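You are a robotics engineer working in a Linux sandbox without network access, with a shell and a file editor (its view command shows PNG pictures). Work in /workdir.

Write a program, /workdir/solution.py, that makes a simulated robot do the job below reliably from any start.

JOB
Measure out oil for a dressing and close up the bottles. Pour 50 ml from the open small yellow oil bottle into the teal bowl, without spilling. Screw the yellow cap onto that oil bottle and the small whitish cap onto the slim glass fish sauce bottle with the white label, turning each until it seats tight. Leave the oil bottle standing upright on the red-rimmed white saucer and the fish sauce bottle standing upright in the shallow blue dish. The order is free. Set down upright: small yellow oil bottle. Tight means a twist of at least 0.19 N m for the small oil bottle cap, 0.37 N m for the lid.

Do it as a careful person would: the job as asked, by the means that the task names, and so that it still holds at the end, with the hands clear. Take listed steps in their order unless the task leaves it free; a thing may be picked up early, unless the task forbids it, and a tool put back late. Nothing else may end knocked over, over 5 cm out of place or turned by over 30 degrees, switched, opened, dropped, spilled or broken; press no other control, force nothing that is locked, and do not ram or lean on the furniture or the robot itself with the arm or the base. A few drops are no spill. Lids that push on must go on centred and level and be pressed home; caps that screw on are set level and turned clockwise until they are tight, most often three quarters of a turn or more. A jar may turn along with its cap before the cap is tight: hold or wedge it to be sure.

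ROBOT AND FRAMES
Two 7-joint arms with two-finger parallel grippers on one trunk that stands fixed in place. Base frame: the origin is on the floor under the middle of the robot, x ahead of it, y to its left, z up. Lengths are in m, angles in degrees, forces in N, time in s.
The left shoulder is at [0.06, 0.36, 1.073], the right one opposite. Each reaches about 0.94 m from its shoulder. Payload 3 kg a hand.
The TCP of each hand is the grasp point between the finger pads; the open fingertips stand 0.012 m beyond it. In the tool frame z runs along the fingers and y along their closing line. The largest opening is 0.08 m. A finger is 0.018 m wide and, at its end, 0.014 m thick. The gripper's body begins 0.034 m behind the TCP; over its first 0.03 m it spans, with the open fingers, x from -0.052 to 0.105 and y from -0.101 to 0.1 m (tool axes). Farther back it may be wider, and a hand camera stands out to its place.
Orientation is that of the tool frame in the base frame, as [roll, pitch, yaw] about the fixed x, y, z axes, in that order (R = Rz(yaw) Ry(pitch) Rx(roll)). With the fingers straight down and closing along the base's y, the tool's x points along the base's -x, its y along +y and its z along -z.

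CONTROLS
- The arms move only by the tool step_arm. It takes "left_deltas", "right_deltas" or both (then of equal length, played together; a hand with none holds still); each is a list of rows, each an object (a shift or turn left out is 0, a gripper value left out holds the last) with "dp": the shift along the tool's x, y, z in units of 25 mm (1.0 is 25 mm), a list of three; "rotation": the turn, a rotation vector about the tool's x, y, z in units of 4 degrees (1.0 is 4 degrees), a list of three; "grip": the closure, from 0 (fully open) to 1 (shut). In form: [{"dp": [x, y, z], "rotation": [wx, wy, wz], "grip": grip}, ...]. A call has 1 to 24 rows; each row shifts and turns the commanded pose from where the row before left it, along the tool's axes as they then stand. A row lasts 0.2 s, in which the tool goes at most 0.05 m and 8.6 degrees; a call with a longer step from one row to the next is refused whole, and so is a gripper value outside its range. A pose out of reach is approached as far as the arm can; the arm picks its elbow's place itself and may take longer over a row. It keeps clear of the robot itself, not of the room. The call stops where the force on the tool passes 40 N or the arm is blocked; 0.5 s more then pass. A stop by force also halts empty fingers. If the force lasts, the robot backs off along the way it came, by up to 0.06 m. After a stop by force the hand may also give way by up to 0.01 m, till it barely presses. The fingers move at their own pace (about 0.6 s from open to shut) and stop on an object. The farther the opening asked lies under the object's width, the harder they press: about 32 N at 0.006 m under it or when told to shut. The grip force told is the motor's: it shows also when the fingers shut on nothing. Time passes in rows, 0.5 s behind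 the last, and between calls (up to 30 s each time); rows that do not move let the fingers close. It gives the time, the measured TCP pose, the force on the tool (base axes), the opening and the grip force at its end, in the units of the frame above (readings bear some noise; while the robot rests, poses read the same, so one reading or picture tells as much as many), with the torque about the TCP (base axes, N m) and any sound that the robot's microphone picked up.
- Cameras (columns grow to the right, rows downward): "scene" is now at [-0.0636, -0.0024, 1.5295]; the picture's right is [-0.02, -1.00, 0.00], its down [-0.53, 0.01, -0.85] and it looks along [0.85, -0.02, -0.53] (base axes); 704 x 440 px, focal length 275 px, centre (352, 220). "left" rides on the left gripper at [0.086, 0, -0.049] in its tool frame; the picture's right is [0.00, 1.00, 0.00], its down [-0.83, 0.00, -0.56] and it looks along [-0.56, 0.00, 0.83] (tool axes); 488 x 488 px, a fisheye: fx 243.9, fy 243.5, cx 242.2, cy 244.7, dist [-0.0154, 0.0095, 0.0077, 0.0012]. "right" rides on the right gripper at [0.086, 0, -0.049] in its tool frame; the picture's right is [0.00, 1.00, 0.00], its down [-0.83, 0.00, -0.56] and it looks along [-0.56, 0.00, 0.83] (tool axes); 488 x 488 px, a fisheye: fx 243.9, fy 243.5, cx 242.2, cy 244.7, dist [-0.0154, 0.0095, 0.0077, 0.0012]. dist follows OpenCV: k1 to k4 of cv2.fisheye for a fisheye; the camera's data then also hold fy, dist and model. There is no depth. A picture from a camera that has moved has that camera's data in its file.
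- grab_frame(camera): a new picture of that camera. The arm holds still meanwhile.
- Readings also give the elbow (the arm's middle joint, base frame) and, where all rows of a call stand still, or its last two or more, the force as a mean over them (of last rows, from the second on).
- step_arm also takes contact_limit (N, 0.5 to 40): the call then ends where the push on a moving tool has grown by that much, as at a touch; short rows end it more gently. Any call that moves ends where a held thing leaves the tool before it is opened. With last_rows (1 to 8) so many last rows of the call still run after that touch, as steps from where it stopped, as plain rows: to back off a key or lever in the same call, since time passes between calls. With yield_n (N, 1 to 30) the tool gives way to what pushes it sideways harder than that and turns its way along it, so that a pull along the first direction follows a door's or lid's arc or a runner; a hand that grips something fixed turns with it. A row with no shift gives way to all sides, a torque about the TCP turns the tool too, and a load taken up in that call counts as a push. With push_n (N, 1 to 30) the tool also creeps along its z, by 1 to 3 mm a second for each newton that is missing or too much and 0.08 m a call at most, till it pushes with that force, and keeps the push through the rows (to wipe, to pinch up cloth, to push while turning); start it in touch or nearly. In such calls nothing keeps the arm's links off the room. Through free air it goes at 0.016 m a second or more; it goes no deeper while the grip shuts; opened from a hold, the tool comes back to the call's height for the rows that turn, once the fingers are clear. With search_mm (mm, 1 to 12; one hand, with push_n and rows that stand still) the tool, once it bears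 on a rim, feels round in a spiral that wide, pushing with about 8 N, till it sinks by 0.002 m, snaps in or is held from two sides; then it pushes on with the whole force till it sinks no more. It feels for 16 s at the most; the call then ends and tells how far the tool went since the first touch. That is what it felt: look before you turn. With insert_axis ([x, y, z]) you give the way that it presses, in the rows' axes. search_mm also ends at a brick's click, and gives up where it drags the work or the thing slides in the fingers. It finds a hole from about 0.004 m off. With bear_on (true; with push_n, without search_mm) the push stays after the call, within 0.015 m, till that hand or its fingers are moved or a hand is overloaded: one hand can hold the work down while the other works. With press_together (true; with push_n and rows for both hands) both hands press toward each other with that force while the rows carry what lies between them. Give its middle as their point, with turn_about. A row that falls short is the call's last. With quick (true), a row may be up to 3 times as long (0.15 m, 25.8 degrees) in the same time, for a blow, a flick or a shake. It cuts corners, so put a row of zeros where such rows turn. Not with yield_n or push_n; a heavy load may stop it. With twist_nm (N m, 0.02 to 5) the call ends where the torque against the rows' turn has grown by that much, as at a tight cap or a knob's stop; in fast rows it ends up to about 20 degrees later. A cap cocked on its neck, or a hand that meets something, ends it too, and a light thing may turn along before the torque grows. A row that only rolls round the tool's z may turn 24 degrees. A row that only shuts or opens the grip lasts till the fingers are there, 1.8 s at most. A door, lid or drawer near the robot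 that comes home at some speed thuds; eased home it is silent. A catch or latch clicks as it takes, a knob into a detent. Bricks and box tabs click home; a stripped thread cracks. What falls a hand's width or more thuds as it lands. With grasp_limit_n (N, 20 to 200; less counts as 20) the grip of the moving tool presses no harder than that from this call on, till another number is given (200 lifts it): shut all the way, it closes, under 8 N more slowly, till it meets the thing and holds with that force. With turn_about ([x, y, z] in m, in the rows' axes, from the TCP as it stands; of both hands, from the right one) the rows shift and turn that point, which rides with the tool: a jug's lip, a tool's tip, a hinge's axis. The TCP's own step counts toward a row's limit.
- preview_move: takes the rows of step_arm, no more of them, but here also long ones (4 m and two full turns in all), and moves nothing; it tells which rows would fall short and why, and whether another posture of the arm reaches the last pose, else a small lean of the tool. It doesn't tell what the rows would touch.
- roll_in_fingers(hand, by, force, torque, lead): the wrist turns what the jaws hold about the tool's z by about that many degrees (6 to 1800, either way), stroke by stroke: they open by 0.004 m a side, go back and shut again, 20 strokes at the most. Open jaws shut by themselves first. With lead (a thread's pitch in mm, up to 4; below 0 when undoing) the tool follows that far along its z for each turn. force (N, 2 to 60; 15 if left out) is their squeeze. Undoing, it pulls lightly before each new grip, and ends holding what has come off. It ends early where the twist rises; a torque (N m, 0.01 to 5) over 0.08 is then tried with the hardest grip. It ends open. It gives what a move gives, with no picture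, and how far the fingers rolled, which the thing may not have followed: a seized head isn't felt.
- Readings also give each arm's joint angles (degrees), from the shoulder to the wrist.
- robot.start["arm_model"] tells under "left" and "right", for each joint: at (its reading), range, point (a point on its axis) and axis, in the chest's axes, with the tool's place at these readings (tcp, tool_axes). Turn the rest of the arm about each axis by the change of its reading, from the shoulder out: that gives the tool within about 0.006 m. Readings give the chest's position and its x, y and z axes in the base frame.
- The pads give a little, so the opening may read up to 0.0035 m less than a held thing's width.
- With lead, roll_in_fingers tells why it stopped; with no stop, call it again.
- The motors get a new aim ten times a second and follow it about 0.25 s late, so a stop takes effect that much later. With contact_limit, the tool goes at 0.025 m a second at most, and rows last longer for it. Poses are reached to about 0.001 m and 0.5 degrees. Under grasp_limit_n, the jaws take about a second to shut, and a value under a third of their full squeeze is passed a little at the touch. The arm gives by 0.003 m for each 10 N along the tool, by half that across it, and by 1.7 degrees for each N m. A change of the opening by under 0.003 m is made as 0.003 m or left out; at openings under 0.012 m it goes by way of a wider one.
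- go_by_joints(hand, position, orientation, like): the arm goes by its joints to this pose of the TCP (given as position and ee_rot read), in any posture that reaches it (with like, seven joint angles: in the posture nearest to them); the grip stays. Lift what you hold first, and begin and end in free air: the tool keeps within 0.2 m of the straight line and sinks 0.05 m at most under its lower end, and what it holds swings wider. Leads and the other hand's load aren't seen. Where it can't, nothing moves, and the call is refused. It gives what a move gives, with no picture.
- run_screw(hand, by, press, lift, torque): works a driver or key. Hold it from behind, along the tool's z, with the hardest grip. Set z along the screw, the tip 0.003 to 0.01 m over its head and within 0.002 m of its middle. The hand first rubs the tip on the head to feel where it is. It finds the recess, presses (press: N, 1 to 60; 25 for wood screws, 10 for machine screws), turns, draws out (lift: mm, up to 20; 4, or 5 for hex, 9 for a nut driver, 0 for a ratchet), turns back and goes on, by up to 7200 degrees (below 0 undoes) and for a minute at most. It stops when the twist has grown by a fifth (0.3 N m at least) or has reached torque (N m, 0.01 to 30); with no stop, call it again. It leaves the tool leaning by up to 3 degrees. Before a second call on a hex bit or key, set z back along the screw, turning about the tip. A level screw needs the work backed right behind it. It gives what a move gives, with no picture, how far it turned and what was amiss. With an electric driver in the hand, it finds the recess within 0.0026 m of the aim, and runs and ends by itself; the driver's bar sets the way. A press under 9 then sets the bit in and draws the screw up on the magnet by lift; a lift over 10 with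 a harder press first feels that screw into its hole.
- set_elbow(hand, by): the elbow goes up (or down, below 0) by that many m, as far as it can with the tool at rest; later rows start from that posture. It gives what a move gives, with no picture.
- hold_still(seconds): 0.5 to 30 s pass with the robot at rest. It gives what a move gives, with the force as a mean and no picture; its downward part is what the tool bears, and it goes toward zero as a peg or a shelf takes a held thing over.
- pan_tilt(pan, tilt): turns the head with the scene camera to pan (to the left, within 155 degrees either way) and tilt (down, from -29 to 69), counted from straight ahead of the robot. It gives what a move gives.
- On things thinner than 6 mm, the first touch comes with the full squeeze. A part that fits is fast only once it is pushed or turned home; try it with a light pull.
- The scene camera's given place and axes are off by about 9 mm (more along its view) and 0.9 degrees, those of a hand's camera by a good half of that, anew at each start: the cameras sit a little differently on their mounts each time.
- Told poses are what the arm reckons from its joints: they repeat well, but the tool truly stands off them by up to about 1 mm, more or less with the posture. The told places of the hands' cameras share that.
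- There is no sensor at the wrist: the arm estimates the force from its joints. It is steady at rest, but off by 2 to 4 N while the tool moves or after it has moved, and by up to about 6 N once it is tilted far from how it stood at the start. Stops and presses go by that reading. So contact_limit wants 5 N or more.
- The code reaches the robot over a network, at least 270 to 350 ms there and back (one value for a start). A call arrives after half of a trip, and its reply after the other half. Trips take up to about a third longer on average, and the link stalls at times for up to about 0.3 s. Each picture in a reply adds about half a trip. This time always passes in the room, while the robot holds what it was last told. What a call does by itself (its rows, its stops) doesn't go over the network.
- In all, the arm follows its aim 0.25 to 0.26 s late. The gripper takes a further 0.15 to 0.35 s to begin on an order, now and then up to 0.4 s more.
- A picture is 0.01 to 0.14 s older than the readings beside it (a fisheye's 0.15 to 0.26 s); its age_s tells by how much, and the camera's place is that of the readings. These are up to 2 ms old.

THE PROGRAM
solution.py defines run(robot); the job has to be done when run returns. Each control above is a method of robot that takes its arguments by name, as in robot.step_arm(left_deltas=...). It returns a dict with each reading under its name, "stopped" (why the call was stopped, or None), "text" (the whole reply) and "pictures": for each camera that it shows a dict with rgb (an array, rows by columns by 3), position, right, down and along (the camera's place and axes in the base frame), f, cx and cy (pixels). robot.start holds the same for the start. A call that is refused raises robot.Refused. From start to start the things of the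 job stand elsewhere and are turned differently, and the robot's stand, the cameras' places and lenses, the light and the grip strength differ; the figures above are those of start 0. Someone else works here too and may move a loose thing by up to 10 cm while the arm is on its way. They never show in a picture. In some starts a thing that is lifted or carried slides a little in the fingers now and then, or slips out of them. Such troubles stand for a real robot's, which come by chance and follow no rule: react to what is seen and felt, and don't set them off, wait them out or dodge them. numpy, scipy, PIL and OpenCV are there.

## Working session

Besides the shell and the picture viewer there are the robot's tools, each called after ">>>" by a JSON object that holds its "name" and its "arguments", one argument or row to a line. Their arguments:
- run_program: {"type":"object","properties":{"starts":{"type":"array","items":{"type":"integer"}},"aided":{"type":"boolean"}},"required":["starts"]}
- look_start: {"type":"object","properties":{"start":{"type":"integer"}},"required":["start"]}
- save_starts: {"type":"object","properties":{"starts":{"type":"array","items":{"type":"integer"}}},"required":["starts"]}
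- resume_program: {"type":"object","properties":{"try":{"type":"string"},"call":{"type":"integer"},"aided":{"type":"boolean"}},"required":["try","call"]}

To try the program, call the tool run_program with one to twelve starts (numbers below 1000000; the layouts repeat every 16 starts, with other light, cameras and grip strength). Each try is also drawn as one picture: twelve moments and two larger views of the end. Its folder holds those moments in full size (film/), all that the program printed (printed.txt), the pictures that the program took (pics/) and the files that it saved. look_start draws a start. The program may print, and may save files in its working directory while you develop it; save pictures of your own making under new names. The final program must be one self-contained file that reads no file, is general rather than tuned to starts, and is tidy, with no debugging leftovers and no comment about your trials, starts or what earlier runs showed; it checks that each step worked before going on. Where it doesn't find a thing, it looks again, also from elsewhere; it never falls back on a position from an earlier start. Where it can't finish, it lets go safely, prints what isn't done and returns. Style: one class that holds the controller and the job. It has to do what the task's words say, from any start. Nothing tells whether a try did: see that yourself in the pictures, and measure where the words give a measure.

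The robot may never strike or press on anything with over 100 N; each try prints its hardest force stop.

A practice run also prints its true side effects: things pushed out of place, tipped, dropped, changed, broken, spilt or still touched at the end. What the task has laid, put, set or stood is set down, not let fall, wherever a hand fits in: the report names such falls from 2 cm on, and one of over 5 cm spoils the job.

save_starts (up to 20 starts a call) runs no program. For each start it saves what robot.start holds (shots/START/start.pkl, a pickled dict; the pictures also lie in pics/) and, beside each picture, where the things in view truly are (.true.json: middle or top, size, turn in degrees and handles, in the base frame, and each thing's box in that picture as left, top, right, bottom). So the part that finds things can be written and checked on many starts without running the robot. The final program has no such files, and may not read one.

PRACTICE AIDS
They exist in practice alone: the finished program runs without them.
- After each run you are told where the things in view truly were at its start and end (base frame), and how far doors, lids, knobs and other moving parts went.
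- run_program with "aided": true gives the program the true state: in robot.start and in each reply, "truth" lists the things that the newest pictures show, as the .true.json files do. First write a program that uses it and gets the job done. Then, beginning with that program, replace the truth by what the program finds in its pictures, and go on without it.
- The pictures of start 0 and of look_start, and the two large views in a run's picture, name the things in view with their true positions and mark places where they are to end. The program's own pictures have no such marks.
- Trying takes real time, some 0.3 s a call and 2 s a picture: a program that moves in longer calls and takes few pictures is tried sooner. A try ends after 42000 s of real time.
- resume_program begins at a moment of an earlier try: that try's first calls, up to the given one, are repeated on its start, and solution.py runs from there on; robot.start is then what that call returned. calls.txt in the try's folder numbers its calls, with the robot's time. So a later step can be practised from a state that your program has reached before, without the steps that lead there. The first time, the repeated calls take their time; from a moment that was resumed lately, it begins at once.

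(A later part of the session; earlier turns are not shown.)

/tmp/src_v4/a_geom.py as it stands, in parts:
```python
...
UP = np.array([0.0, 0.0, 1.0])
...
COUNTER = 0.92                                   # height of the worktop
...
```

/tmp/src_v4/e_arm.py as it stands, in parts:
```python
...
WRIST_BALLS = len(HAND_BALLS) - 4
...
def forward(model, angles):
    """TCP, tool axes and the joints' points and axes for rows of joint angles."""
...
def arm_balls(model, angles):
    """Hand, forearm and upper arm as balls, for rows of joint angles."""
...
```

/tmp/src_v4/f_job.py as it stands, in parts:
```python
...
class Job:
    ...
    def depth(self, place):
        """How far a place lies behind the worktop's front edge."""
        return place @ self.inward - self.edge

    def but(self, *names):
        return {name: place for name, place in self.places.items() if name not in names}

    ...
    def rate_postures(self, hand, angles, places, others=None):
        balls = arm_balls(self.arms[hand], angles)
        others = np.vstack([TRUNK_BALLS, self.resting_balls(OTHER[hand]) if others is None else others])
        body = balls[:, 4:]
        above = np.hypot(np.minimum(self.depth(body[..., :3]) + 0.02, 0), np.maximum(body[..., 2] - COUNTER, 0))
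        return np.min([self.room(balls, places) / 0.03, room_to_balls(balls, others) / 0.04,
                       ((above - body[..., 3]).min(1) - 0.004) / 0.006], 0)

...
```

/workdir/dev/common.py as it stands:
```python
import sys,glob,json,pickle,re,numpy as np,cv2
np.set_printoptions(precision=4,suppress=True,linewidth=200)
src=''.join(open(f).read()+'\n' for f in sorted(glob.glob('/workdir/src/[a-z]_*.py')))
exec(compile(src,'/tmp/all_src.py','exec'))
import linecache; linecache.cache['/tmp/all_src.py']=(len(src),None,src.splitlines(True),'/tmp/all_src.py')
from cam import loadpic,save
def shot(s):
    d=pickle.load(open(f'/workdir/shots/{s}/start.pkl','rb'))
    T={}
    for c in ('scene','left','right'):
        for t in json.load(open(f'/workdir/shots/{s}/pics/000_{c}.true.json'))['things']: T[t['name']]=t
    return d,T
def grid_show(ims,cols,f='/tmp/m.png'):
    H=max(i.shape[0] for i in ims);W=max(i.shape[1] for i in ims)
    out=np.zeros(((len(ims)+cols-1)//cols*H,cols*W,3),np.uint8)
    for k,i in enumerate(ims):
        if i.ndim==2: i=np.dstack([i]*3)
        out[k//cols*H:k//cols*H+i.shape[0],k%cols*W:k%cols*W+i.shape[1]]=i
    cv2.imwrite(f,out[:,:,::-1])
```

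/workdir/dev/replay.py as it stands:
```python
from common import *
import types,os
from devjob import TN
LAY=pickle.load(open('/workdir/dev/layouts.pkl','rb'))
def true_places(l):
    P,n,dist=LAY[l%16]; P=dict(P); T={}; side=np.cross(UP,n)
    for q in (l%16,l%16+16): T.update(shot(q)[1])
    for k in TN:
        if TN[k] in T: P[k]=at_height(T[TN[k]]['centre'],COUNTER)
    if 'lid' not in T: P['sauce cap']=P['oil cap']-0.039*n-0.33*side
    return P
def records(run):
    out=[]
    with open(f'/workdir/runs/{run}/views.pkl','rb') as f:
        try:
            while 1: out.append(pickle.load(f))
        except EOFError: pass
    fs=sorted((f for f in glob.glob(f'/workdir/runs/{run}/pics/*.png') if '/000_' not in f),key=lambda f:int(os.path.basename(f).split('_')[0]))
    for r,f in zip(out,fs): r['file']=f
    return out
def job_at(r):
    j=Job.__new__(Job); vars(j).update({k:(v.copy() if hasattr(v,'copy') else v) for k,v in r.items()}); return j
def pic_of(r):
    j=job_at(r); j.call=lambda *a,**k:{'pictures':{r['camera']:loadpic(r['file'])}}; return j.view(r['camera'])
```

View /tmp/m.png

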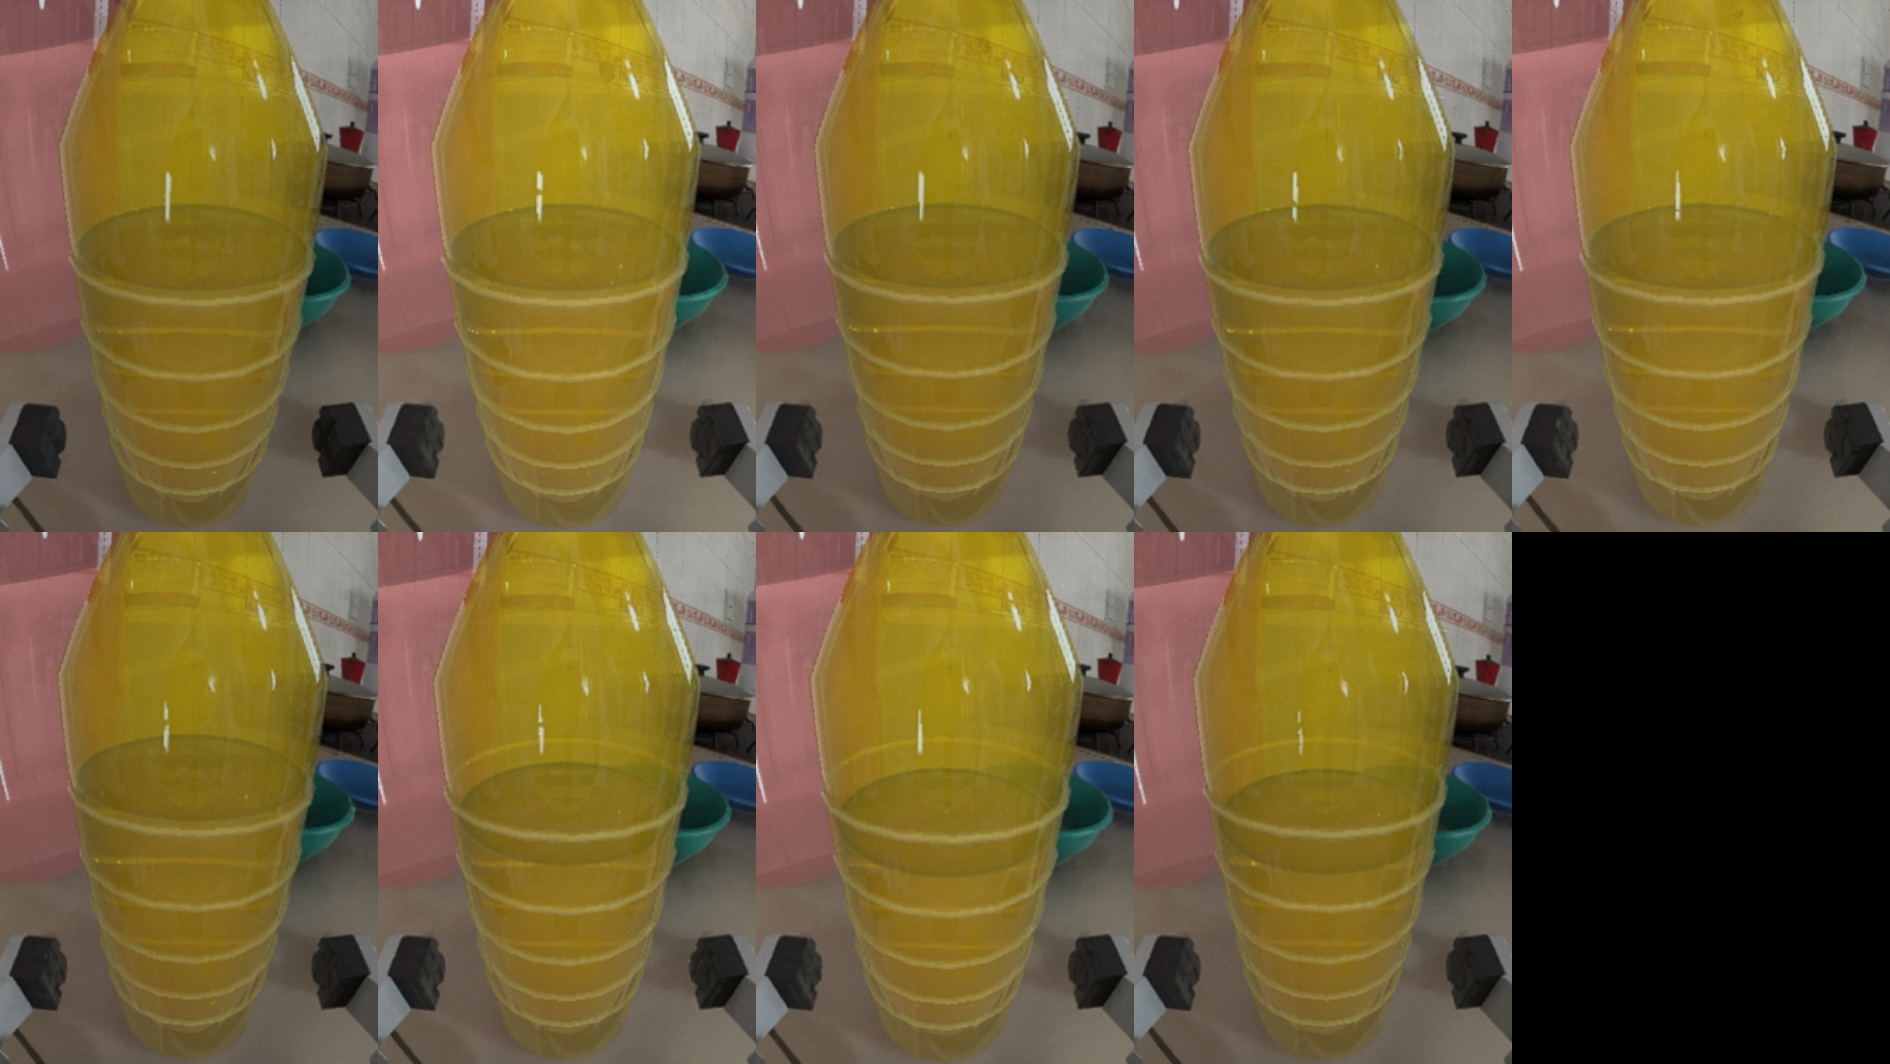

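```bash
cd /workdir/runs; for d in 019_* 021_* 040_*; do n=$(grep -c -E "leant|blocked" $d/log.txt); h=$(grep -o "hardest press of base, trunk or arm so far: [0-9]* N" $d/log.txt | tail -1); [ "$n" != 0 -o -n "$h" ] && echo "$d $n $h"; done; grep -h -E "leant|blocked" 040_start319/log.txt | cut -c1-420; grep -h -o "EXTRA.*" 040_*/log.txt | sed -E 's/[0-9.]+/N/g' | sort | uniq -c | sort -rn | cut -c1-250 | head -20
```

```text
040_start319 10 hardest press of base, trunk or arm so far: 56 N
44 step_ l t52.6 w60 [0.8245, 0.2307, 1.0124] F [-1.0, 0.7, -5.2] Tz -0.13 -0.07 g 0.0646 22.5 q [44, 38, -38, 96, 37, 19, 92]  STOP stopped in row 5 (left hand): the arm was blocked (forearm on something outside); the commanded pose is now the measured one EXTRA ['the left forearm leant on something, up to 41 N', 'hardest press of base, trunk or arm so far: 41 N', 'stopped in row 5 (left hand): the arm was blocked (
45 step_ l t58.3 w223 [0.7922, 0.2338, 1.0483] F [-0.4, -1.1, -7.3] Tz -0.22 -0.07 g 0.0642 22.8 q [-1, 26, 3, 107, 127, 56, 35]   EXTRA ['the left forearm leant on something, up to 13 N', 'hardest press of base, trunk or arm so far: 41 N']
71 step_ l t93.0 w67 [0.8256, 0.2288, 1.0124] F [-1.7, 0.2, -6.1] Tz -0.04 -0.1 g 0.0642 23.5 q [41, 36, -34, 96, 34, 18, 93]  STOP stopped in row 5 (left hand): the arm was blocked (forearm on something outside); the commanded pose is now the measured one EXTRA ['the left forearm leant on something, up to 42 N', 'hardest press of base, trunk or arm so far: 42 N', 'stopped in row 5 (left hand): the arm was blocked (f
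72 step_ l t97.8 w163 [0.7916, 0.2361, 1.0487] F [-1.1, -1.9, -4.1] Tz -0.06 0.0 g 0.0642 23.7 q [-7, 26, 9, 107, 124, 55, 34]   EXTRA ['the left forearm leant on something, up to 10 N', 'hardest press of base, trunk or arm so far: 42 N']
97 step_ l t132.4 w45 [0.8244, 0.2288, 1.0129] F [-2.0, -0.4, -5.6] Tz 0.08 -0.06 g 0.0646 23.7 q [39, 35, -32, 97, 30, 18, 96]  STOP stopped in row 5 (left hand): the arm was blocked (forearm on something outside); the commanded pose is now the measured one EXTRA ['the left forearm leant on something, up to 39 N', 'hardest press of base, trunk or arm so far: 42 N', 'stopped in row 5 (left hand): the arm was blocked 
98 step_ l t137.3 w174 [0.7927, 0.2358, 1.0489] F [-0.3, -2.4, -6.6] Tz -0.05 -0.08 g 0.0642 23.5 q [-11, 27, 15, 107, 124, 53, 33]   EXTRA ['the left forearm leant on something, up to 9 N', 'hardest press of base, trunk or arm so far: 42 N']
123 step_ l t170.1 w57 [0.8247, 0.2276, 1.015] F [-0.4, -0.1, -2.9] Tz 0.15 -0.14 g 0.0646 23.6 q [37, 35, -30, 97, 28, 17, 98]  STOP stopped in row 5 (left hand): the arm was blocked (forearm on something outside); the commanded pose is now the measured one EXTRA ['the left forearm leant on something, up to 57 N', 'hardest press of base, trunk or arm so far: 56 N', 'stopped in row 5 (left hand): the arm was blocked 
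124 step_ l t174.9 w176 [0.7936, 0.2351, 1.048] F [-0.5, -2.3, -5.0] Tz -0.04 -0.2 g 0.0642 22.8 q [-16, 28, 20, 106, 122, 51, 32]   EXTRA ['the left forearm leant on something, up to 7 N', 'hardest press of base, trunk or arm so far: 56 N']
150 step_ l t209.9 w44 [0.8252, 0.2284, 1.0149] F [-1.5, 1.0, -7.3] Tz -0.02 -0.12 g 0.0646 22.2 q [36, 34, -28, 97, 26, 16, 99]  STOP stopped in row 5 (left hand): the arm was blocked (forearm on something outside); the commanded pose is now the measured one EXTRA ['the left forearm leant on something, up to 40 N', 'hardest press of base, trunk or arm so far: 56 N', 'stopped in row 5 (left hand): the arm was blocked
151 step_ l t214.8 w175 [0.7942, 0.2349, 1.0488] F [-1.3, -2.8, -5.2] Tz 0.02 -0.12 g 0.0646 21.5 q [-19, 28, 24, 106, 121, 50, 32]   EXTRA ['the left forearm leant on something, up to 8 N', 'hardest press of base, trunk or arm so far: 56 N']
    263 EXTRA ['hardest press of base, trunk or arm so far: N N']
     79 EXTRA ["stopped in row N (left hand): the force on the tool changed by as much as was asked; the commanded pose now lies on the row's line, as far along as the tool got"]
     26 EXTRA ['stopped in row N (left hand): the torque grew by the amount asked; the commanded pose is now the measured one']
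     19 EXTRA ['stopped in row N (right hand): the torque grew by the amount asked; the commanded pose is now the measured one']
     15 EXTRA ["stopped in row N (right hand): the force on the tool changed by as much as was asked; the commanded pose now lies on the row's line, as far along as the tool got"]
     11 EXTRA ['hardest press of base, trunk or arm so far: N N', "stopped in row N (left hand): the force on the tool changed by as much as was asked; the commanded pose now lies on the row's line, as far along as the tool got"]
      5 EXTRA ['the left forearm leant on something, up to N N', 'hardest press of base, trunk or arm so far: N N']
      5 EXTRA ['the left forearm leant on something, up to N N', 'hardest press of base, trunk or arm so far: N N', 'stopped in row N (left hand): the arm was blocked (forearm on something outside); the commanded pose is now the measured one']
      3 EXTRA ['hardest press of base, trunk or arm so far: N N', "stopped in row N (right hand): the force on the tool changed by as much as was asked; the commanded pose now lies on the row's line, as far along as the tool got"]
      2 EXTRA ['hardest press of base, trunk or arm so far: N N', 'stopped in row N (right hand): the torque grew by the amount asked; the commanded pose is now the measured one']
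      2 EXTRA ['hardest press of base, trunk or arm so far: N N', 'stopped in row N (left hand): the torque grew by the amount asked; the commanded pose is now the measured one']
      1 EXTRA ['the left tool went since the first touch: [-N, N, -N]', 'stopped in row N (left hand): it sank and bears again, or is held from two sides; the commanded pose is now the measured one']
```

```bash
cd /workdir; cat src/e_arm.py src/f_job.py
```

```text
# ---------------------------------------------------------------- the arms

# The hand as balls in the tool frame (x, y, z, radius): fingers, body, camera, wrist.
HAND_BALLS = np.array(
    [[0, y, z, 0.011] for y in (-0.048, 0.048) for z in (-0.004, -0.024)]
    + [[0, y, z, 0.03] for y in (-0.074, -0.037, 0, 0.037, 0.074) for z in (-0.062, -0.085)]
    + [[-0.025, 0, -0.061, 0.027], [0.09, 0, -0.064, 0.024], [0.055, 0, -0.085, 0.02]]
    + [[0, 0, z, 0.048] for z in (-0.125, -0.165, -0.207, -0.25)])
WRIST_BALLS = len(HAND_BALLS) - 4
TRUNK_BALLS = np.array([[0, 0, z, 0.16] for z in (0.9, 1.05, 1.2, 1.35, 1.5)])
WOUND_BACK = {"left": 80, "right": 170}          # heading, from the arm's own, that leaves 250 degrees clockwise
NO_PLAN = dict(rating=-1.0, cost=9.0)
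DOWN_POSTURE = np.array([0, 20, 0, 90, 0, 70, -45], float)
SIDE_POSTURES = np.array([[0, 30, 0, 100, 115, 60, 35], [0, 30, 0, 100, -115, 60, -35]], float)


def arm_model(start, hand):
    """An arm's joints and tool in the base frame, at the joint angles given with them."""
    model = {key: np.array(value, float) for key, value in start["arm_model"][hand].items()
             if key in ("at", "range", "point", "axis", "tcp", "tool_axes")}
    chest, axes = np.array(start["chest position"]), np.array(start["chest axes"])
    tool = Rotation.from_matrix((model["tool_axes"] @ axes).T).as_matrix()
    return dict(model, point=chest + model["point"] @ axes, axis=unit(model["axis"] @ axes),
                tcp=chest + model["tcp"] @ axes, tool_axes=tool)


def forward(model, angles):
    """TCP, tool axes and the joints' points and axes for rows of joint angles."""
    lean, shift = np.tile(np.eye(3), (len(angles), 1, 1)), np.zeros((len(angles), 3))
    points, axes = [], []
    for point, axis, change in zip(model["point"], model["axis"], (angles - model["at"]).T):
        points.append(lean @ point + shift)
        axes.append(lean @ axis)
        lean = lean @ turn(change[:, None] * axis)
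        shift = points[-1] - lean @ point
    return lean @ model["tcp"] + shift, lean @ model["tool_axes"], np.stack(points, 1), np.stack(axes, 1)


def inverse(model, angles, positions, tools, steps, swivel=1.0):
    """Joint angles near the given ones for tool poses, and the degrees left to the joints' limits (-1: not reached)."""
    low, high = model["range"].T
    low = np.maximum(low, [-999, -999, -999, 28, -999, -10, -999])       # no straight elbow, no folded wrist
    freedom = np.array([1, 1, swivel, 1, 1, 1, 1])
    for step in range(steps + 1):
        tcp, tool, points, axes = forward(model, angles)
        twist = Rotation.from_matrix(tools @ tool.transpose(0, 2, 1)).as_rotvec()
        error = np.hstack([positions - tcp, 0.3 * twist])
        reached = np.linalg.norm(error, axis=1) < 0.001
        if step == steps or reached.all():
            break
        slopes = np.concatenate([np.cross(axes, tcp[:, None] - points), 0.3 * axes], 2) * freedom[:, None]
        change = (slopes @ np.linalg.solve(slopes.transpose(0, 2, 1) @ slopes + 2e-4 * np.eye(6), error[..., None]))[..., 0]
        change *= 0.4 / np.maximum(abs(change).max(1, keepdims=True), 0.4)
        angles = np.clip(angles + np.degrees(change) * freedom, low, high)
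    return angles, np.where(reached, np.minimum(angles - low, high - angles).min(1), -1.0)


def carried(balls, tcp, tool):
    """Balls of the tool frame in the base frame, for rows of tool poses."""
    centres = tcp[:, None] + balls[:, :3] @ tool.transpose(0, 2, 1)
    return np.concatenate([centres, np.broadcast_to(balls[:, 3:], centres.shape[:2] + (1,))], 2)


def arm_balls(model, angles):
    """Hand, forearm and upper arm as balls, for rows of joint angles."""
    tcp, tool, points, _ = forward(model, angles)
    shoulder, elbow, wrist = points[:, 1:2], points[:, 3:4], points[:, 4:5]
    centres = np.concatenate([wrist + np.linspace(0, 1, 6)[:, None] * (elbow - wrist), (shoulder + elbow) / 2], 1)
    radii = np.broadcast_to(np.array([0.075, 0.085, 0.08, 0.08, 0.09, 0.09, 0.09])[:, None], centres.shape[:2] + (1,))
    return np.concatenate([carried(HAND_BALLS, tcp, tool), np.concatenate([centres, radii], 2)], 1)


def standing_balls(name, foot):
    """A standing bottle as balls."""
    heights = np.linspace(0.65 * RADIUS[name], HEIGHT[name] - 0.01, 10)
    return np.column_stack([foot + heights[:, None] * UP, np.interp(heights, *SHAPES[name])])


def bottle_balls(name):
    """A carried bottle as balls in the tool frame."""
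    return standing_balls(name, -CARRY_AT[name] * UP)[:, [2, 1, 0, 3]]


def room_to_things(balls, places):
    """Least distance from each row of balls to things that stand at these places."""
    room = np.ones(len(balls))
    for name, foot in places.items():
        beside = np.linalg.norm(balls[..., :2] - foot[:2], axis=-1)
        for top, radius in zip(*SHAPES[name]):
            apart = np.hypot(np.maximum(beside - radius, 0), np.maximum(balls[..., 2] - foot[2] - top, 0))
            room = np.minimum(room, (apart - balls[..., 3]).min(1))
    return room


def room_to_balls(balls, others):
    """Least distance from each row of balls to other balls."""
    apart = cdist(balls[..., :3].reshape(-1, 3), others[:, :3]) - others[:, 3]
    return (apart.min(1).reshape(balls.shape[:2]) - balls[..., 3]).min(1)


def worth(plan):
    """A plan's rating, less what speaks against it; the first bit of room counts most."""
    return 2 * np.sqrt(plan["rating"]) - plan["cost"] if plan["rating"] > 0 else -9.0


def best_of(plans):
    return max(plans, key=worth, default=NO_PLAN)


def rated(plans, *ratings):
    """The plans with their ratings lowered to the least of further ones."""
    return [dict(plan, rating=min(plan["rating"], *more)) for plan, *more in zip(plans, *ratings)]
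# ---------------------------------------------------------------- the job

class Job:
    """Measures out the oil, caps both bottles and stands them on their dishes.

    Every step starts and ends with both hands empty and at rest. A step that meets trouble raises
    RuntimeError, lets go on its way out, and is planned anew after a fresh look round.
    """

    def __init__(self, robot):
        self.robot = robot
        self.state = dict(robot.start)
        self.arms = {hand: arm_model(robot.start, hand) for hand in HANDS}
        pictures = robot.start["pictures"]
        self.casts = {camera: colour_cast(raw) for camera, raw in pictures.items()}
        self.offsets = {hand: camera_offset(pictures[hand], self.opening(hand))[0] for hand in HANDS}
        self.scene_turn = np.zeros(3)            # how far the scene camera's axes are off
        self.inward, self.edge = None, None      # the worktop's front edge
        self.rests = {}                          # each arm's joint angles at rest
        self.ways_out = {}                       # for each hand at work, the poses that lead it clear
        self.holding = dict.fromkeys(HANDS)
        self.places = {}                         # the foot of each thing on the worktop
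        self.missing = set(SHAPES)               # things that have to be looked for everywhere
        self.moves = Counter()                   # how often each thing seemed to have been moved
        self.caps_on = set()                     # bottles that wear their cap, tight or not
        self.tries = Counter()                   # how many steps were spent on each part of the job
        self.entry = None                        # the hand and the posture of the last swing
        self.failed_entries = []                 # those after which a step met trouble
        self.bumps = 0                           # how often a move through free air was stopped
        self.at_hand = None                      # the part that the last step was for
        self.poured, self.dips = 0.0, 0
        self.before_dip = None                   # the oil's volume before a dip that is not yet measured
        self.to_do = [("pour", "oil"), ("cap", "oil"), ("stand", "oil"), ("cap", "sauce"), ("stand", "sauce")]

    # ------------------------------------------------------------ planning
    # A rating tells how much room a motion leaves, to things and to the joints' limits:
    # 1 and more is ample, 0 and less is none.

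    def depth(self, place):
        """How far a place lies behind the worktop's front edge."""
        return place @ self.inward - self.edge

    def but(self, *names):
        return {name: place for name, place in self.places.items() if name not in names}

    def resting_balls(self, hand):
        return arm_balls(self.arms[hand], self.rests[hand][None])[0]

    def rest_pose(self, hand):
        tcp, tool, _, _ = forward(self.arms[hand], self.rests[hand][None])
        return tcp[0], tool[0]

    def choose_rests(self):
        """Rest postures: high before the worktop, well apart, the cameras facing the things."""
        middle = np.mean(list(self.places.values()), 0)
        for hand, side in zip(HANDS, (1, -1)):
            arm = self.arms[hand]
            position = at_height(arm["point"][1] + 0.4 * towards(heading_of(self.inward) + 8 * side), HOVER + 0.03)
            tool = down_axes(heading_of(middle - position), 18)
            self.rests[hand] = inverse(arm, DOWN_POSTURE[None], position[None], tool[None], 40, 0.0)[0][0]

    def room(self, balls, places):
        """Least distance from each row of balls to the things and to what stands behind, beside and over them."""
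        saucer = self.places["saucer"]
        where = np.stack([self.depth(balls[..., :3]), (balls[..., :3] - saucer) @ np.cross(UP, self.inward),
                          balls[..., 2] - COUNTER], -1)
        blocks = [([FREE_DEPTH, -9, 0], [9, -0.125, 0.29]),
                  ([max(FREE_DEPTH, self.depth(saucer) + 0.1), -0.125, 0], [9, 9, 0.29]),
                  ([FREE_DEPTH + 0.03, 0.125, 0], [9, 9, 0.42]),
                  ([0.21, 0.22, 0], [9, 9, 0.12]),
                  ([0.04, 0.31, 0], [9, 9, 0.35]),
                  ([0.28, -9, 0.53], [9, 9, 9])]
        apart = [np.linalg.norm(where - np.clip(where, low, high), axis=-1) for low, high in blocks]
        return np.minimum((np.min(apart, 0) - balls[..., 3]).min(1), room_to_things(balls, places))

    def rate_postures(self, hand, angles, places, others=None):
        balls = arm_balls(self.arms[hand], angles)
        others = np.vstack([TRUNK_BALLS, self.resting_balls(OTHER[hand]) if others is None else others])
        body = balls[:, 4:]
        above = np.hypot(np.minimum(self.depth(body[..., :3]) + 0.02, 0), np.maximum(body[..., 2] - COUNTER, 0))
        return np.min([self.room(balls, places) / 0.03, room_to_balls(balls, others) / 0.04,
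                       ((above - body[..., 3]).min(1) - 0.004) / 0.006], 0)

    def rate(self, hand, angles, paths, places, others=None, load=None, onto=None, fresh=False):
        """Ratings of paths that are followed from the given joint angles, and the angles at their ends.

        A load is a carried bottle, which may come near the thing named by onto. With fresh, the
        angles only suggest the kind of posture for the first pose.
        """
        ratings = np.full(len(paths), 1.6)
        angles = np.array(np.broadcast_to(angles, (len(paths), 7)))
        for k in range(len(paths[0]) if paths else 0):
            live = np.flatnonzero(ratings > 0)
            if not len(live):
                break
            tcp, tool = (np.array([paths[i][k][part] for i in live]) for part in (0, 1))
            steps, swivel = (25, 0.0) if fresh and k == 0 else (8, 1.0)
            angles[live], margin = inverse(self.arms[hand], angles[live], tcp, tool, steps, swivel)
            found = [ratings[live], (margin - 4) / 16, self.rate_postures(hand, angles[live], places, others)]
            if load:
                around = {name: place for name, place in places.items() if name != onto}
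                found.append(self.room(carried(bottle_balls(load), tcp, tool), around) / 0.015)
            ratings[live] = np.min(found, 0)
        return ratings, angles

    def rate_swing(self, hand, angles, places, others=None):
        """Ratings of the ways by joints between these angles and the rest posture; low where they have often led to trouble."""
        postures = [angles + share * (self.rests[hand] - angles) for share in (0.15, 0.3, 0.5, 0.7, 0.85)]
        failures = sum(abs(angles - posture).max(1) < 14 for arm, posture in self.failed_entries if arm == hand)
        ratings = np.min([self.rate_postures(hand, posture, places, others) for posture in postures], 0) - 0.5
        return np.minimum(ratings, 2.0 * 0.45 ** failures)

    def side_way(self, hand, foot, heading, height):
        """The way out of a side grip: back, up, and toward the worktop's edge."""
        position, tool = side_pose(foot, heading, height, STAND_OFF)
        above = at_height(position, HOVER)
        front = above - self.inward * max(min(self.depth(above) - 0.05, gap(above, self.arms[hand]["point"][1]) - 0.52), 0)
        way = [position, at_height(position, COUNTER + LOOK_AT), at_height(0.8 * above + 0.2 * front, HOVER - 0.16),
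               at_height((above + front) / 2, HOVER - 0.07), front]
        return [(position, tool) for position in way]

    def rate_side_ways(self, hand, angles, foot, headings, height, places, others=None, fresh=False):
        """Ratings of the ways from side grips to rest, and the joint angles at the grips and high up."""
        grips = [side_pose(foot, heading, height) for heading in headings]
        at_grip, low = self.rate(hand, angles, [[grip] for grip in grips], places, others, fresh=fresh)
        ways = [self.side_way(hand, foot, heading, height) for heading in headings]
        on_way, high = self.rate(hand, low, ways, places)
        return np.min([at_grip, on_way, self.rate_swing(hand, high, places)], 0), low, high

    def side_grips(self, hand, foot, height, places, others=None):
        """The ways to grip a bottle from the side, best first."""
        headings = np.repeat(heading_of(self.inward) + np.arange(-100, 101, 10), len(SIDE_POSTURES))
        seeds = np.tile(SIDE_POSTURES, (len(headings) // len(SIDE_POSTURES), 1))
        ratings, low, high = self.rate_side_ways(hand, seeds, foot, headings, height, places, others, fresh=True)
        return [dict(rating=ratings[i], hand=hand, heading=headings[i], height=height, angles=low[i], high=high[i])
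                for i in np.argsort(-ratings) if ratings[i] > 0]

    def routes(self, start, end, lift):
        """Ways for a hand with a bottle from one pose to over another, each with what speaks against it."""
        for rise, bend, cost in ((lift, 0, 0), (lift, 0.07, 0.15), (0.095, 0, 0.3), (0.095, 0.1, 0.4), (0.21, 0, 0.7)):
            z = max(start[0][2] + rise, end[0][2])
            middle = between(start, end, 2)[0]
            middle = middle[0] - bend * self.inward, middle[1]
            yield [(at_height(position, z), tool) for position, tool in (start, middle, end)], cost

    def plan_carry(self, name, target, onto=None):
        """The best way to carry a bottle to a place with one hand."""
        source, places, height, best = self.places[name], self.but(name), CARRY_AT[name], NO_PLAN
        for hand in HANDS:
            ends = self.side_grips(hand, target, height, places)[:8]
            grips = self.side_grips(hand, source, height, places)[:8] if ends else []
            options = [dict(grip, route=route, end=end["heading"], cost=cost + abs(end["heading"] - grip["heading"]) / 400)
                       for grip in grips for end in ends if grip["angles"][4] * end["angles"][4] > 0
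                       for route, cost in self.routes(side_pose(source, grip["heading"], height),
                                                      side_pose(target, end["heading"], height), LIFT[name])]
            if options:
                ratings, angles = self.rate(hand, [o["angles"] for o in options],
                                            [spaced(o["route"], 4) for o in options], places, load=name, onto=onto)
                leaving, _, highs = self.rate_side_ways(hand, angles, target, [o["end"] for o in options], height, places)
                options = [dict(option, end_high=high) for option, high in zip(options, highs)]
                best = best_of([best] + rated(options, ratings, leaving))
        return dict(best, step=self.carry, name=name, target=target, onto=onto)

    def plan_pour(self):
        """The best way to take the oil bottle and tilt it over the bowl."""
        source, places, bowl, options = self.places["oil"], self.but("oil"), self.places["bowl"], []
        for hand in HANDS:
            grips = self.side_grips(hand, source, CARRY_AT["oil"], places)[:8]
            tilts = [dict(facing=facing, direction=facing + skew, angles=seed, rating=9, cost=abs(abs(skew) - 35) / 100)
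                     for facing in heading_of(self.inward) + np.arange(-90, 91, 10) for skew in (-48, -35, -22, 22, 35, 48)
                     for seed in SIDE_POSTURES if any(seed[4] * grip["angles"][4] > 0 for grip in grips)]

            def rate_tilting(options, angles, fresh):
                paths = [[pouring_pose(bowl, o["facing"], o["direction"], tilt) for tilt in (0, 20, 35, 50, 63, 76, 89)]
                         for o in options]
                return self.rate(hand, angles, paths, places, load="oil", onto="bowl", fresh=fresh)[0]

            if not tilts:
                continue
            tilts = sorted(rated(tilts, rate_tilting(tilts, [t["angles"] for t in tilts], True)), key=worth)[-14:]
            pairs = [dict(grip, facing=tilt["facing"], direction=tilt["direction"], route=route,
                          cost=tilt["cost"] + cost + gap(route[0][0], route[-1][0]) + abs(tilt["facing"] - grip["heading"]) / 400)
                     for grip in grips for tilt in tilts if grip["angles"][4] * tilt["angles"][4] > 0
                     for route, cost in self.routes(side_pose(source, grip["heading"], grip["height"]),
                                                    pouring_pose(bowl, tilt["facing"], tilt["direction"], 0), LIFT["oil"])]
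            ratings, angles = self.rate(hand, [p["angles"] for p in pairs], [spaced(p["route"], 3) for p in pairs],
                                        places, load="oil")
            options += rated(pairs, ratings, rate_tilting(pairs, angles, False))
        return dict(best_of(options), step=self.pour, name="oil")

    def top_way(self, hand, position, tool):
        """The way out of a grip from above: up, and on toward the shoulder as far as the reach demands."""
        shoulder, way = self.arms[hand]["point"][1], []
        for z, stretch in ((position[2] + 0.03, 9), (max(position[2] + 0.04, COUNTER + 0.13), 0.71), (COUNTER + 0.31, 0.7)):
            reach = np.sqrt(stretch ** 2 - (z + 0.207 - shoulder[2]) ** 2) + 0.088
            way.append((at_height(shoulder + (position - shoulder) * min(1, reach / gap(position, shoulder)), z), tool))
        return way

    def own_heading(self, hand, place):
        return heading_of(place - self.arms[hand]["point"][1])

    def screwing_pose(self, hand, name, foot, roll, rise=0.0):
        """Pose of a hand whose cap is so high over a bottle's mouth, rolled clockwise from where it is wound back."""
        return (foot + (HEIGHT[name] + CAP_GRIP + rise) * UP,
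                down_axes(self.own_heading(hand, foot) + WOUND_BACK[hand] - roll))

    def cap_way(self, hand, cap, heading, target):
        """The way of a cap, from where a hand with this heading has gripped it to over a place."""
        end = self.own_heading(hand, target) + WOUND_BACK[hand] - 90
        up = self.top_way(hand, self.places[cap] + CAP_GRIP * UP, down_axes(heading))
        down = self.top_way(hand, target + CAP_GRIP * UP, down_axes(end))[::-1]
        return up + [(up[-1][0] + share * (down[0][0] - up[-1][0]), down_axes(heading + share * (end - heading)))
                     for share in (0.33, 0.67)] + down

    def plan_pick(self, hand, cap, target, places, others=None):
        """The best way to pick up a cap and take it to a spot, or with a quarter turn that centres it to over a bottle."""
        source, to_bottle = self.places[cap], target[2] > COUNTER + 0.1
        headings, rolls = self.own_heading(hand, source) + np.arange(-105, 196, 15), (0, 30, 60, 90) if to_bottle else (0,)
        paths = [[(source + CAP_GRIP * UP, down_axes(heading - roll)) for roll in rolls] for heading in headings]
        ways_down = [self.top_way(hand, *path[0])[::-1] for path in paths]
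        on_top, angles = self.rate(hand, DOWN_POSTURE, [way[:1] for way in ways_down], places, others, fresh=True)
        ways_on = [self.cap_way(hand, cap, heading - rolls[-1], target) for heading in headings]
        paths = [down[1:] + path + (on[:-2] if to_bottle else on + [(target + CAP_GRIP * UP, on[-1][1])])
                 for down, path, on in zip(ways_down, paths, ways_on)]
        options = [dict(rating=9.0, heading=heading, cost=(headings[-1] - heading) / 1500) for heading in headings]
        return best_of(rated(options, on_top, self.rate_swing(hand, angles, places, others),
                             self.rate(hand, angles, paths, places, others)[0]))

    def free_spots(self, name):
        """Places near the front of the worktop where a thing can stand with room around it."""
        along = np.cross(UP, self.inward)
        spots = [(self.edge + depth) * self.inward + side * along + COUNTER * UP
                 for depth in np.arange(RADIUS[name] + 0.025, 0.2, 0.03)
                 for side in np.arange(self.places["dish"] @ along - 0.02, self.places["saucer"] @ along, 0.03)]
        return [spot for spot in spots
                if all(gap(spot, place) > RADIUS[name] + RADIUS[other] + 0.025 for other, place in self.but(name).items())]

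    def plan_capping(self, name):
        """The best grips for holding a bottle and screwing its cap on, or the carry to a spot that suits both arms better."""
        here, places, best, options = self.places[name], self.but(name), NO_PLAN, []
        spots = [here] + self.free_spots(name)
        for hand in HANDS:
            paths = [self.top_way(hand, *self.screwing_pose(hand, name, spot, 90, -SEATED))[::-1]
                     + [self.screwing_pose(hand, name, spot, roll, -SEATED) for roll in (45, 0, 60, 120, 180, 240)] for spot in spots]
            ratings, angles = self.rate(hand, DOWN_POSTURE, paths, places, TRUNK_BALLS, fresh=True)
            options += [dict(rating=rating, hand=hand, spot=spot, arm=arm_balls(self.arms[hand], a[None])[0, WRIST_BALLS:],
                             cost=0.0 if spot is here else 0.3 + gap(spot, here) / 2)
                        for rating, spot, a in zip(ratings, spots, angles)]
        for option in sorted(options, key=lambda o: o["cost"] - min(o["rating"], 1)):
            hand, holder, spot = option["hand"], OTHER[option["hand"]], option["spot"]

            def still_best(plan):
                option["rating"] = min(option["rating"], plan["rating"], 1.1)
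                return option["rating"] > 0 and worth(option) > worth(best) + 0.05

            def pick_past(others):
                if CAP[name] not in places:
                    return dict(rating=9.0, cost=0.0)
                return self.plan_pick(hand, CAP[name], seat(name, spot), self.but(CAP[name]) | {name: spot}, others)

            grips = self.side_grips(holder, spot, HOLD_AT[name], places, option["arm"])[:5] if still_best(option) else []
            if not grips or not still_best(grips[0]) or not still_best(pick_past(TRUNK_BALLS)):
                continue
            picks = [pick_past(arm_balls(self.arms[holder], grip["angles"][None])[0]) for grip in grips]
            pick = best_of([dict(pick, grip=grip, rating=min(pick["rating"], grip["rating"])) for pick, grip in zip(picks, grips)])
            if not still_best(pick):
                continue
            plan = dict(pick, step=self.cap, name=name, hand=hand) if spot is here else self.plan_carry(name, spot)
            if still_best(plan):
                best = dict(plan, rating=option["rating"], cost=option["cost"])
        return best

    def plan_move(self, thing, spot):
        """The best way to take a bottle or a cap to a free spot."""
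        if thing in CAP:
            return self.plan_carry(thing, spot)
        picks = [dict(self.plan_pick(hand, thing, spot, self.but(thing)), hand=hand) for hand in HANDS]
        return dict(best_of(picks), step=self.shift_cap, name=thing, target=spot)

    def supposing(self, thing, spot, planner):
        """The rating that a planner would come to if a thing stood at a spot, or were gone (None)."""
        places, self.places = self.places, self.but(thing) | ({} if spot is None else {thing: spot})
        rating = planner()["rating"]
        self.places = places
        return rating

    def roomy_spots(self, thing):
        """A few free spots, well apart, that are farthest from the other things."""
        spots = []
        for spot in sorted(self.free_spots(thing), key=lambda spot: gap(spot, self.places[thing]) / 5
                           - min(0.14, *(gap(spot, place) - RADIUS[other] for other, place in self.but(thing).items()))):
            if all(gap(spot, other) > 0.07 for other in spots + [self.places[thing]]):
                spots.append(spot)
        return spots[:8]

    def plan_clearing(self, planner, name, floor, further=True):
        """A move of a bottle or a cap after which a planner rates its step with the named thing over floor.

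        With further, it may also be a move that only makes way for such a move.
        """
        best = dict(NO_PLAN, rating=floor)
        loose = {*CAP, *CAP.values()} & set(self.but(*self.missing))
        for thing in sorted(loose, key=lambda thing: (not thing.startswith(name), thing)):
            at_most = 0.7 if thing == name else min(0.7, self.supposing(thing, None, planner) - 0.1)
            for spot in self.roomy_spots(thing) if (thing, planner.func) != (name, self.plan_capping) else []:
                onward = self.supposing(thing, spot, planner) if best["rating"] < at_most else 0
                if onward > best["rating"] + 0.05:
                    mover = partial(self.plan_move, thing, spot)
                    move = mover()
                    if further and move["rating"] < 0.35:
                        move = self.plan_clearing(mover, thing, max(move["rating"] + 0.2, 0), False) or move
                    best = max(best, dict(move, rating=min(move["rating"], onward)), key=lambda plan: plan["rating"])
        return best if "step" in best else None
```

```bash
cd /workdir/dev; cat > g2.py <<'E'
from replay import *
R=records('040_start319'); r=[r for r in R if 'gauge' in r['stack']][0]; j=job_at(r)
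print(j.inward,j.edge,{k:(round(j.depth(v),3),round((v-j.places['saucer'])@np.cross(UP,j.inward),3)) for k,v in j.places.items()})
def rel(p): return np.stack([j.depth(p[...,:3]),(p[...,:3]-j.places['saucer'])@np.cross(UP,j.inward),p[...,2]-COUNTER],-1)
for q in ([44, 38, -38, 96, 37, 19, 92],[41, 36, -34, 96, 34, 18, 93],[36, 34, -28, 97, 26, 16, 99]):
    q=np.array(q,float)[None]; tcp,tool,pts,ax=forward(j.arms['left'],q)
    print(tcp, j.rate_postures('left',q,j.but('oil'))); print(rel(pts[0])[3:]); b=arm_balls(j.arms['left'],q)[0]; print(np.c_[rel(b),b[:,3]][WRIST_BALLS:]); print(ax[0][3:])
print(j.arms['left']['range'].T)
E
python g2.py; grep -n -E "^(4[0-4]|7[01]|14[89]|150|17[5-8]|20[0-5]|22[6-9]|23[0-2]) step" ../runs/040_start319/log.txt | cut -c1-150
```

```text
[0.9949 0.1005 0.    ] 0.6103010968448508 {'bowl': (np.float64(0.248), np.float64(-0.407)), 'oil': (np.float64(0.203), np.float64(-0.226)), 'dish': (np.float64(0.198), np.float64(-0.584)), 'saucer': (np.float64(0.133), np.float64(0.0)), 'sauce': (np.float64(0.057), np.float64(-0.332)), 'oil cap': (np.float64(0.11), np.float64(-0.184)), 'sauce cap': (np.float64(0.065), np.float64(-0.511))}
[[0.8253 0.2284 1.0114]] [0.7873]
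[[-0.3171 -0.181   0.3618]
 [ 0.0399 -0.2304  0.2053]
 [ 0.0399 -0.2304  0.2053]
 [ 0.1741 -0.2267  0.1713]]
[[ 0.1592 -0.2248  0.1912  0.048 ]
 [ 0.1353 -0.2218  0.2232  0.048 ]
 [ 0.1103 -0.2187  0.2568  0.048 ]
 [ 0.0846 -0.2155  0.2911  0.048 ]
 [ 0.0399 -0.2304  0.2053  0.075 ]
 [-0.0315 -0.2205  0.2366  0.085 ]
 [-0.1029 -0.2107  0.2679  0.08  ]
 [-0.1743 -0.2008  0.2992  0.08  ]
 [-0.2457 -0.1909  0.3305  0.09  ]
 [-0.3171 -0.181   0.3618  0.09  ]
 [-0.4158 -0.1036  0.2573  0.09  ]]
[[ 0.1984  0.9039  0.379 ]
 [-0.8233 -0.0562  0.5649]
 [-0.1617  0.9771 -0.1385]
 [-0.6012  0.0137  0.799 ]]
[[0.8267 0.2225 1.0201]] [0.9097]
[[-0.3158 -0.1702  0.3683]
 [ 0.0396 -0.2293  0.2118]
 [ 0.0396 -0.2293  0.2118]
 [ 0.1743 -0.23    0.1793]]
[[ 0.1592 -0.2275  0.1991  0.048 ]
 [ 0.1351 -0.2235  0.2307  0.048 ]
 [ 0.1098 -0.2192  0.2639  0.048 ]
 [ 0.0838 -0.2149  0.298   0.048 ]
 [ 0.0396 -0.2293  0.2118  0.075 ]
 [-0.0315 -0.2175  0.2431  0.085 ]
 [-0.1026 -0.2057  0.2744  0.08  ]
 [-0.1737 -0.1938  0.3057  0.08  ]
 [-0.2447 -0.182   0.337   0.09  ]
 [-0.3158 -0.1702  0.3683  0.09  ]
 [-0.4152 -0.0982  0.2605  0.09  ]]
[[ 0.2024  0.9225  0.3286]
 [-0.8219 -0.0225  0.5692]
 [-0.13    0.9803 -0.149 ]
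 [-0.6102  0.0393  0.7913]]
[[0.8262 0.2218 1.0199]] [1.11]
[[-0.3119 -0.1552  0.374 ]
 [ 0.0387 -0.222   0.21  ]
 [ 0.0387 -0.222   0.21  ]
 [ 0.1734 -0.2305  0.1788]]
[[ 0.1583 -0.2279  0.1986  0.048 ]
 [ 0.1341 -0.2238  0.2301  0.048 ]
 [ 0.1086 -0.2195  0.2633  0.048 ]
 [ 0.0826 -0.2151  0.2972  0.048 ]
 [ 0.0387 -0.222   0.21    0.075 ]
 [-0.0314 -0.2086  0.2428  0.085 ]
 [-0.1016 -0.1952  0.2756  0.08  ]
 [-0.1717 -0.1819  0.3084  0.08  ]
 [-0.2418 -0.1685  0.3412  0.09  ]
 [-0.3119 -0.1552  0.374   0.09  ]
 [-0.4132 -0.0907  0.2634  0.09  ]]
[[ 0.2041  0.9431  0.2625]
 [-0.8065  0.0099  0.5911]
 [-0.0599  0.9933 -0.0984]
 [-0.6131  0.0412  0.7889]]
[[-164.  -99. -164.    6. -164.  -33. -209.]
 [ 164.   99.  164.  174.  164.  179.  119.]]
62:40 step_ l t49.0 w46 [0.8227, 0.2295, 1.0105] F [-0.3, -0.5, -4.4] Tz 0.03 -0.05 g 0.0646 22.8 q [37, 35, -29, 97, 46, 18, 84]   
68:44 step_ l t52.6 w60 [0.8245, 0.2307, 1.0124] F [-1.0, 0.7, -5.2] Tz -0.13 -0.07 g 0.0646 22.5 q [44, 38, -38, 96, 37, 19, 92]  STOP stopped in row
108:71 step_ l t93.0 w67 [0.8256, 0.2288, 1.0124] F [-1.7, 0.2, -6.1] Tz -0.04 -0.1 g 0.0642 23.5 q [41, 36, -34, 96, 34, 18, 93]  STOP stopped in row
226:150 step_ l t209.9 w44 [0.8252, 0.2284, 1.0149] F [-1.5, 1.0, -7.3] Tz -0.02 -0.12 g 0.0646 22.2 q [36, 34, -28, 97, 26, 16, 99]  STOP stopped in 
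265:176 step_ l t250.8 w180 [0.8222, 0.2292, 1.0112] F [-0.6, 0.5, -5.2] Tz -0.04 -0.12 g 0.0646 21.8 q [26, 32, -16, 99, 33, 13, 92]   EXTRA ['hardes
266:177 step_ l t255.5 w23 [0.7945, 0.2364, 1.0501] F [-0.4, -2.5, -6.5] Tz -0.16 -0.12 g 0.0646 21.9 q [-22, 29, 27, 106, 120, 49, 31]   EXTRA ['hard
267:178 step_ l t256.6 w4 [0.7946, 0.2346, 1.0462] F [-1.0, -1.5, -4.9] Tz -0.1 -0.08 g 0.0646 21.4 q [-22, 29, 27, 106, 121, 49, 31]   EXTRA ['hardes
304:202 step_ l t289.6 w107 [0.8228, 0.2296, 1.0113] F [-0.5, 0.4, -6.0] Tz -0.04 -0.22 g 0.0642 24.0 q [26, 32, -16, 99, 31, 14, 93]   EXTRA ['hardes
305:203 step_ l t294.3 w23 [0.796, 0.2345, 1.0499] F [-1.1, -1.9, -5.5] Tz -0.14 -0.07 g 0.0642 23.1 q [-24, 30, 31, 105, 120, 47, 30]   EXTRA ['harde
306:204 step_ l t295.3 w5 [0.7957, 0.236, 1.0452] F [-0.9, -2.3, -4.5] Tz -0.07 -0.08 g 0.0642 23.7 q [-24, 30, 31, 105, 120, 48, 30]   EXTRA ['hardes
307:205 step_ l t300.5 w24 [0.7961, 0.2356, 1.0102] F [-2.2, -2.2, -3.4] Tz 0.09 -0.07 g 0.0642 22.8 q [-24, 34, 30, 105, 120, 49, 26] {'contact_limit
343:228 step_ l t328.6 w102 [0.8224, 0.2287, 1.0125] F [-0.3, 0.7, -6.3] Tz -0.16 -0.18 g 0.0646 23.1 q [24, 31, -14, 99, 31, 14, 93]   EXTRA ['hardes
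344:229 step_ l t333.4 w30 [0.7956, 0.2371, 1.0498] F [-1.6, -3.1, -5.5] Tz -0.12 -0.06 g 0.0642 22.3 q [-29, 31, 36, 105, 118, 46, 29]   EXTRA ['hard
345:230 step_ l t334.5 w5 [0.7962, 0.2365, 1.0457] F [-1.3, -2.0, -4.5] Tz -0.11 -0.06 g 0.0642 23.1 q [-29, 32, 36, 105, 119, 46, 28]   EXTRA ['harde
346:231 step_ l t339.8 w25 [0.7964, 0.236, 1.0102] F [-1.2, -1.7, -4.2] Tz -0.06 -0.05 g 0.0642 22.7 q [-28, 36, 35, 104, 119, 48, 25] {'contact_limit
347:232 step_ l t341.1 w6 [0.7965, 0.236, 1.0105] F [-1.0, -1.7, -1.2] Tz -0.15 -0.05 g 0.0802 0.0 q [-28, 36, 35, 104, 119, 48, 25]   EXTRA ['hardest
```

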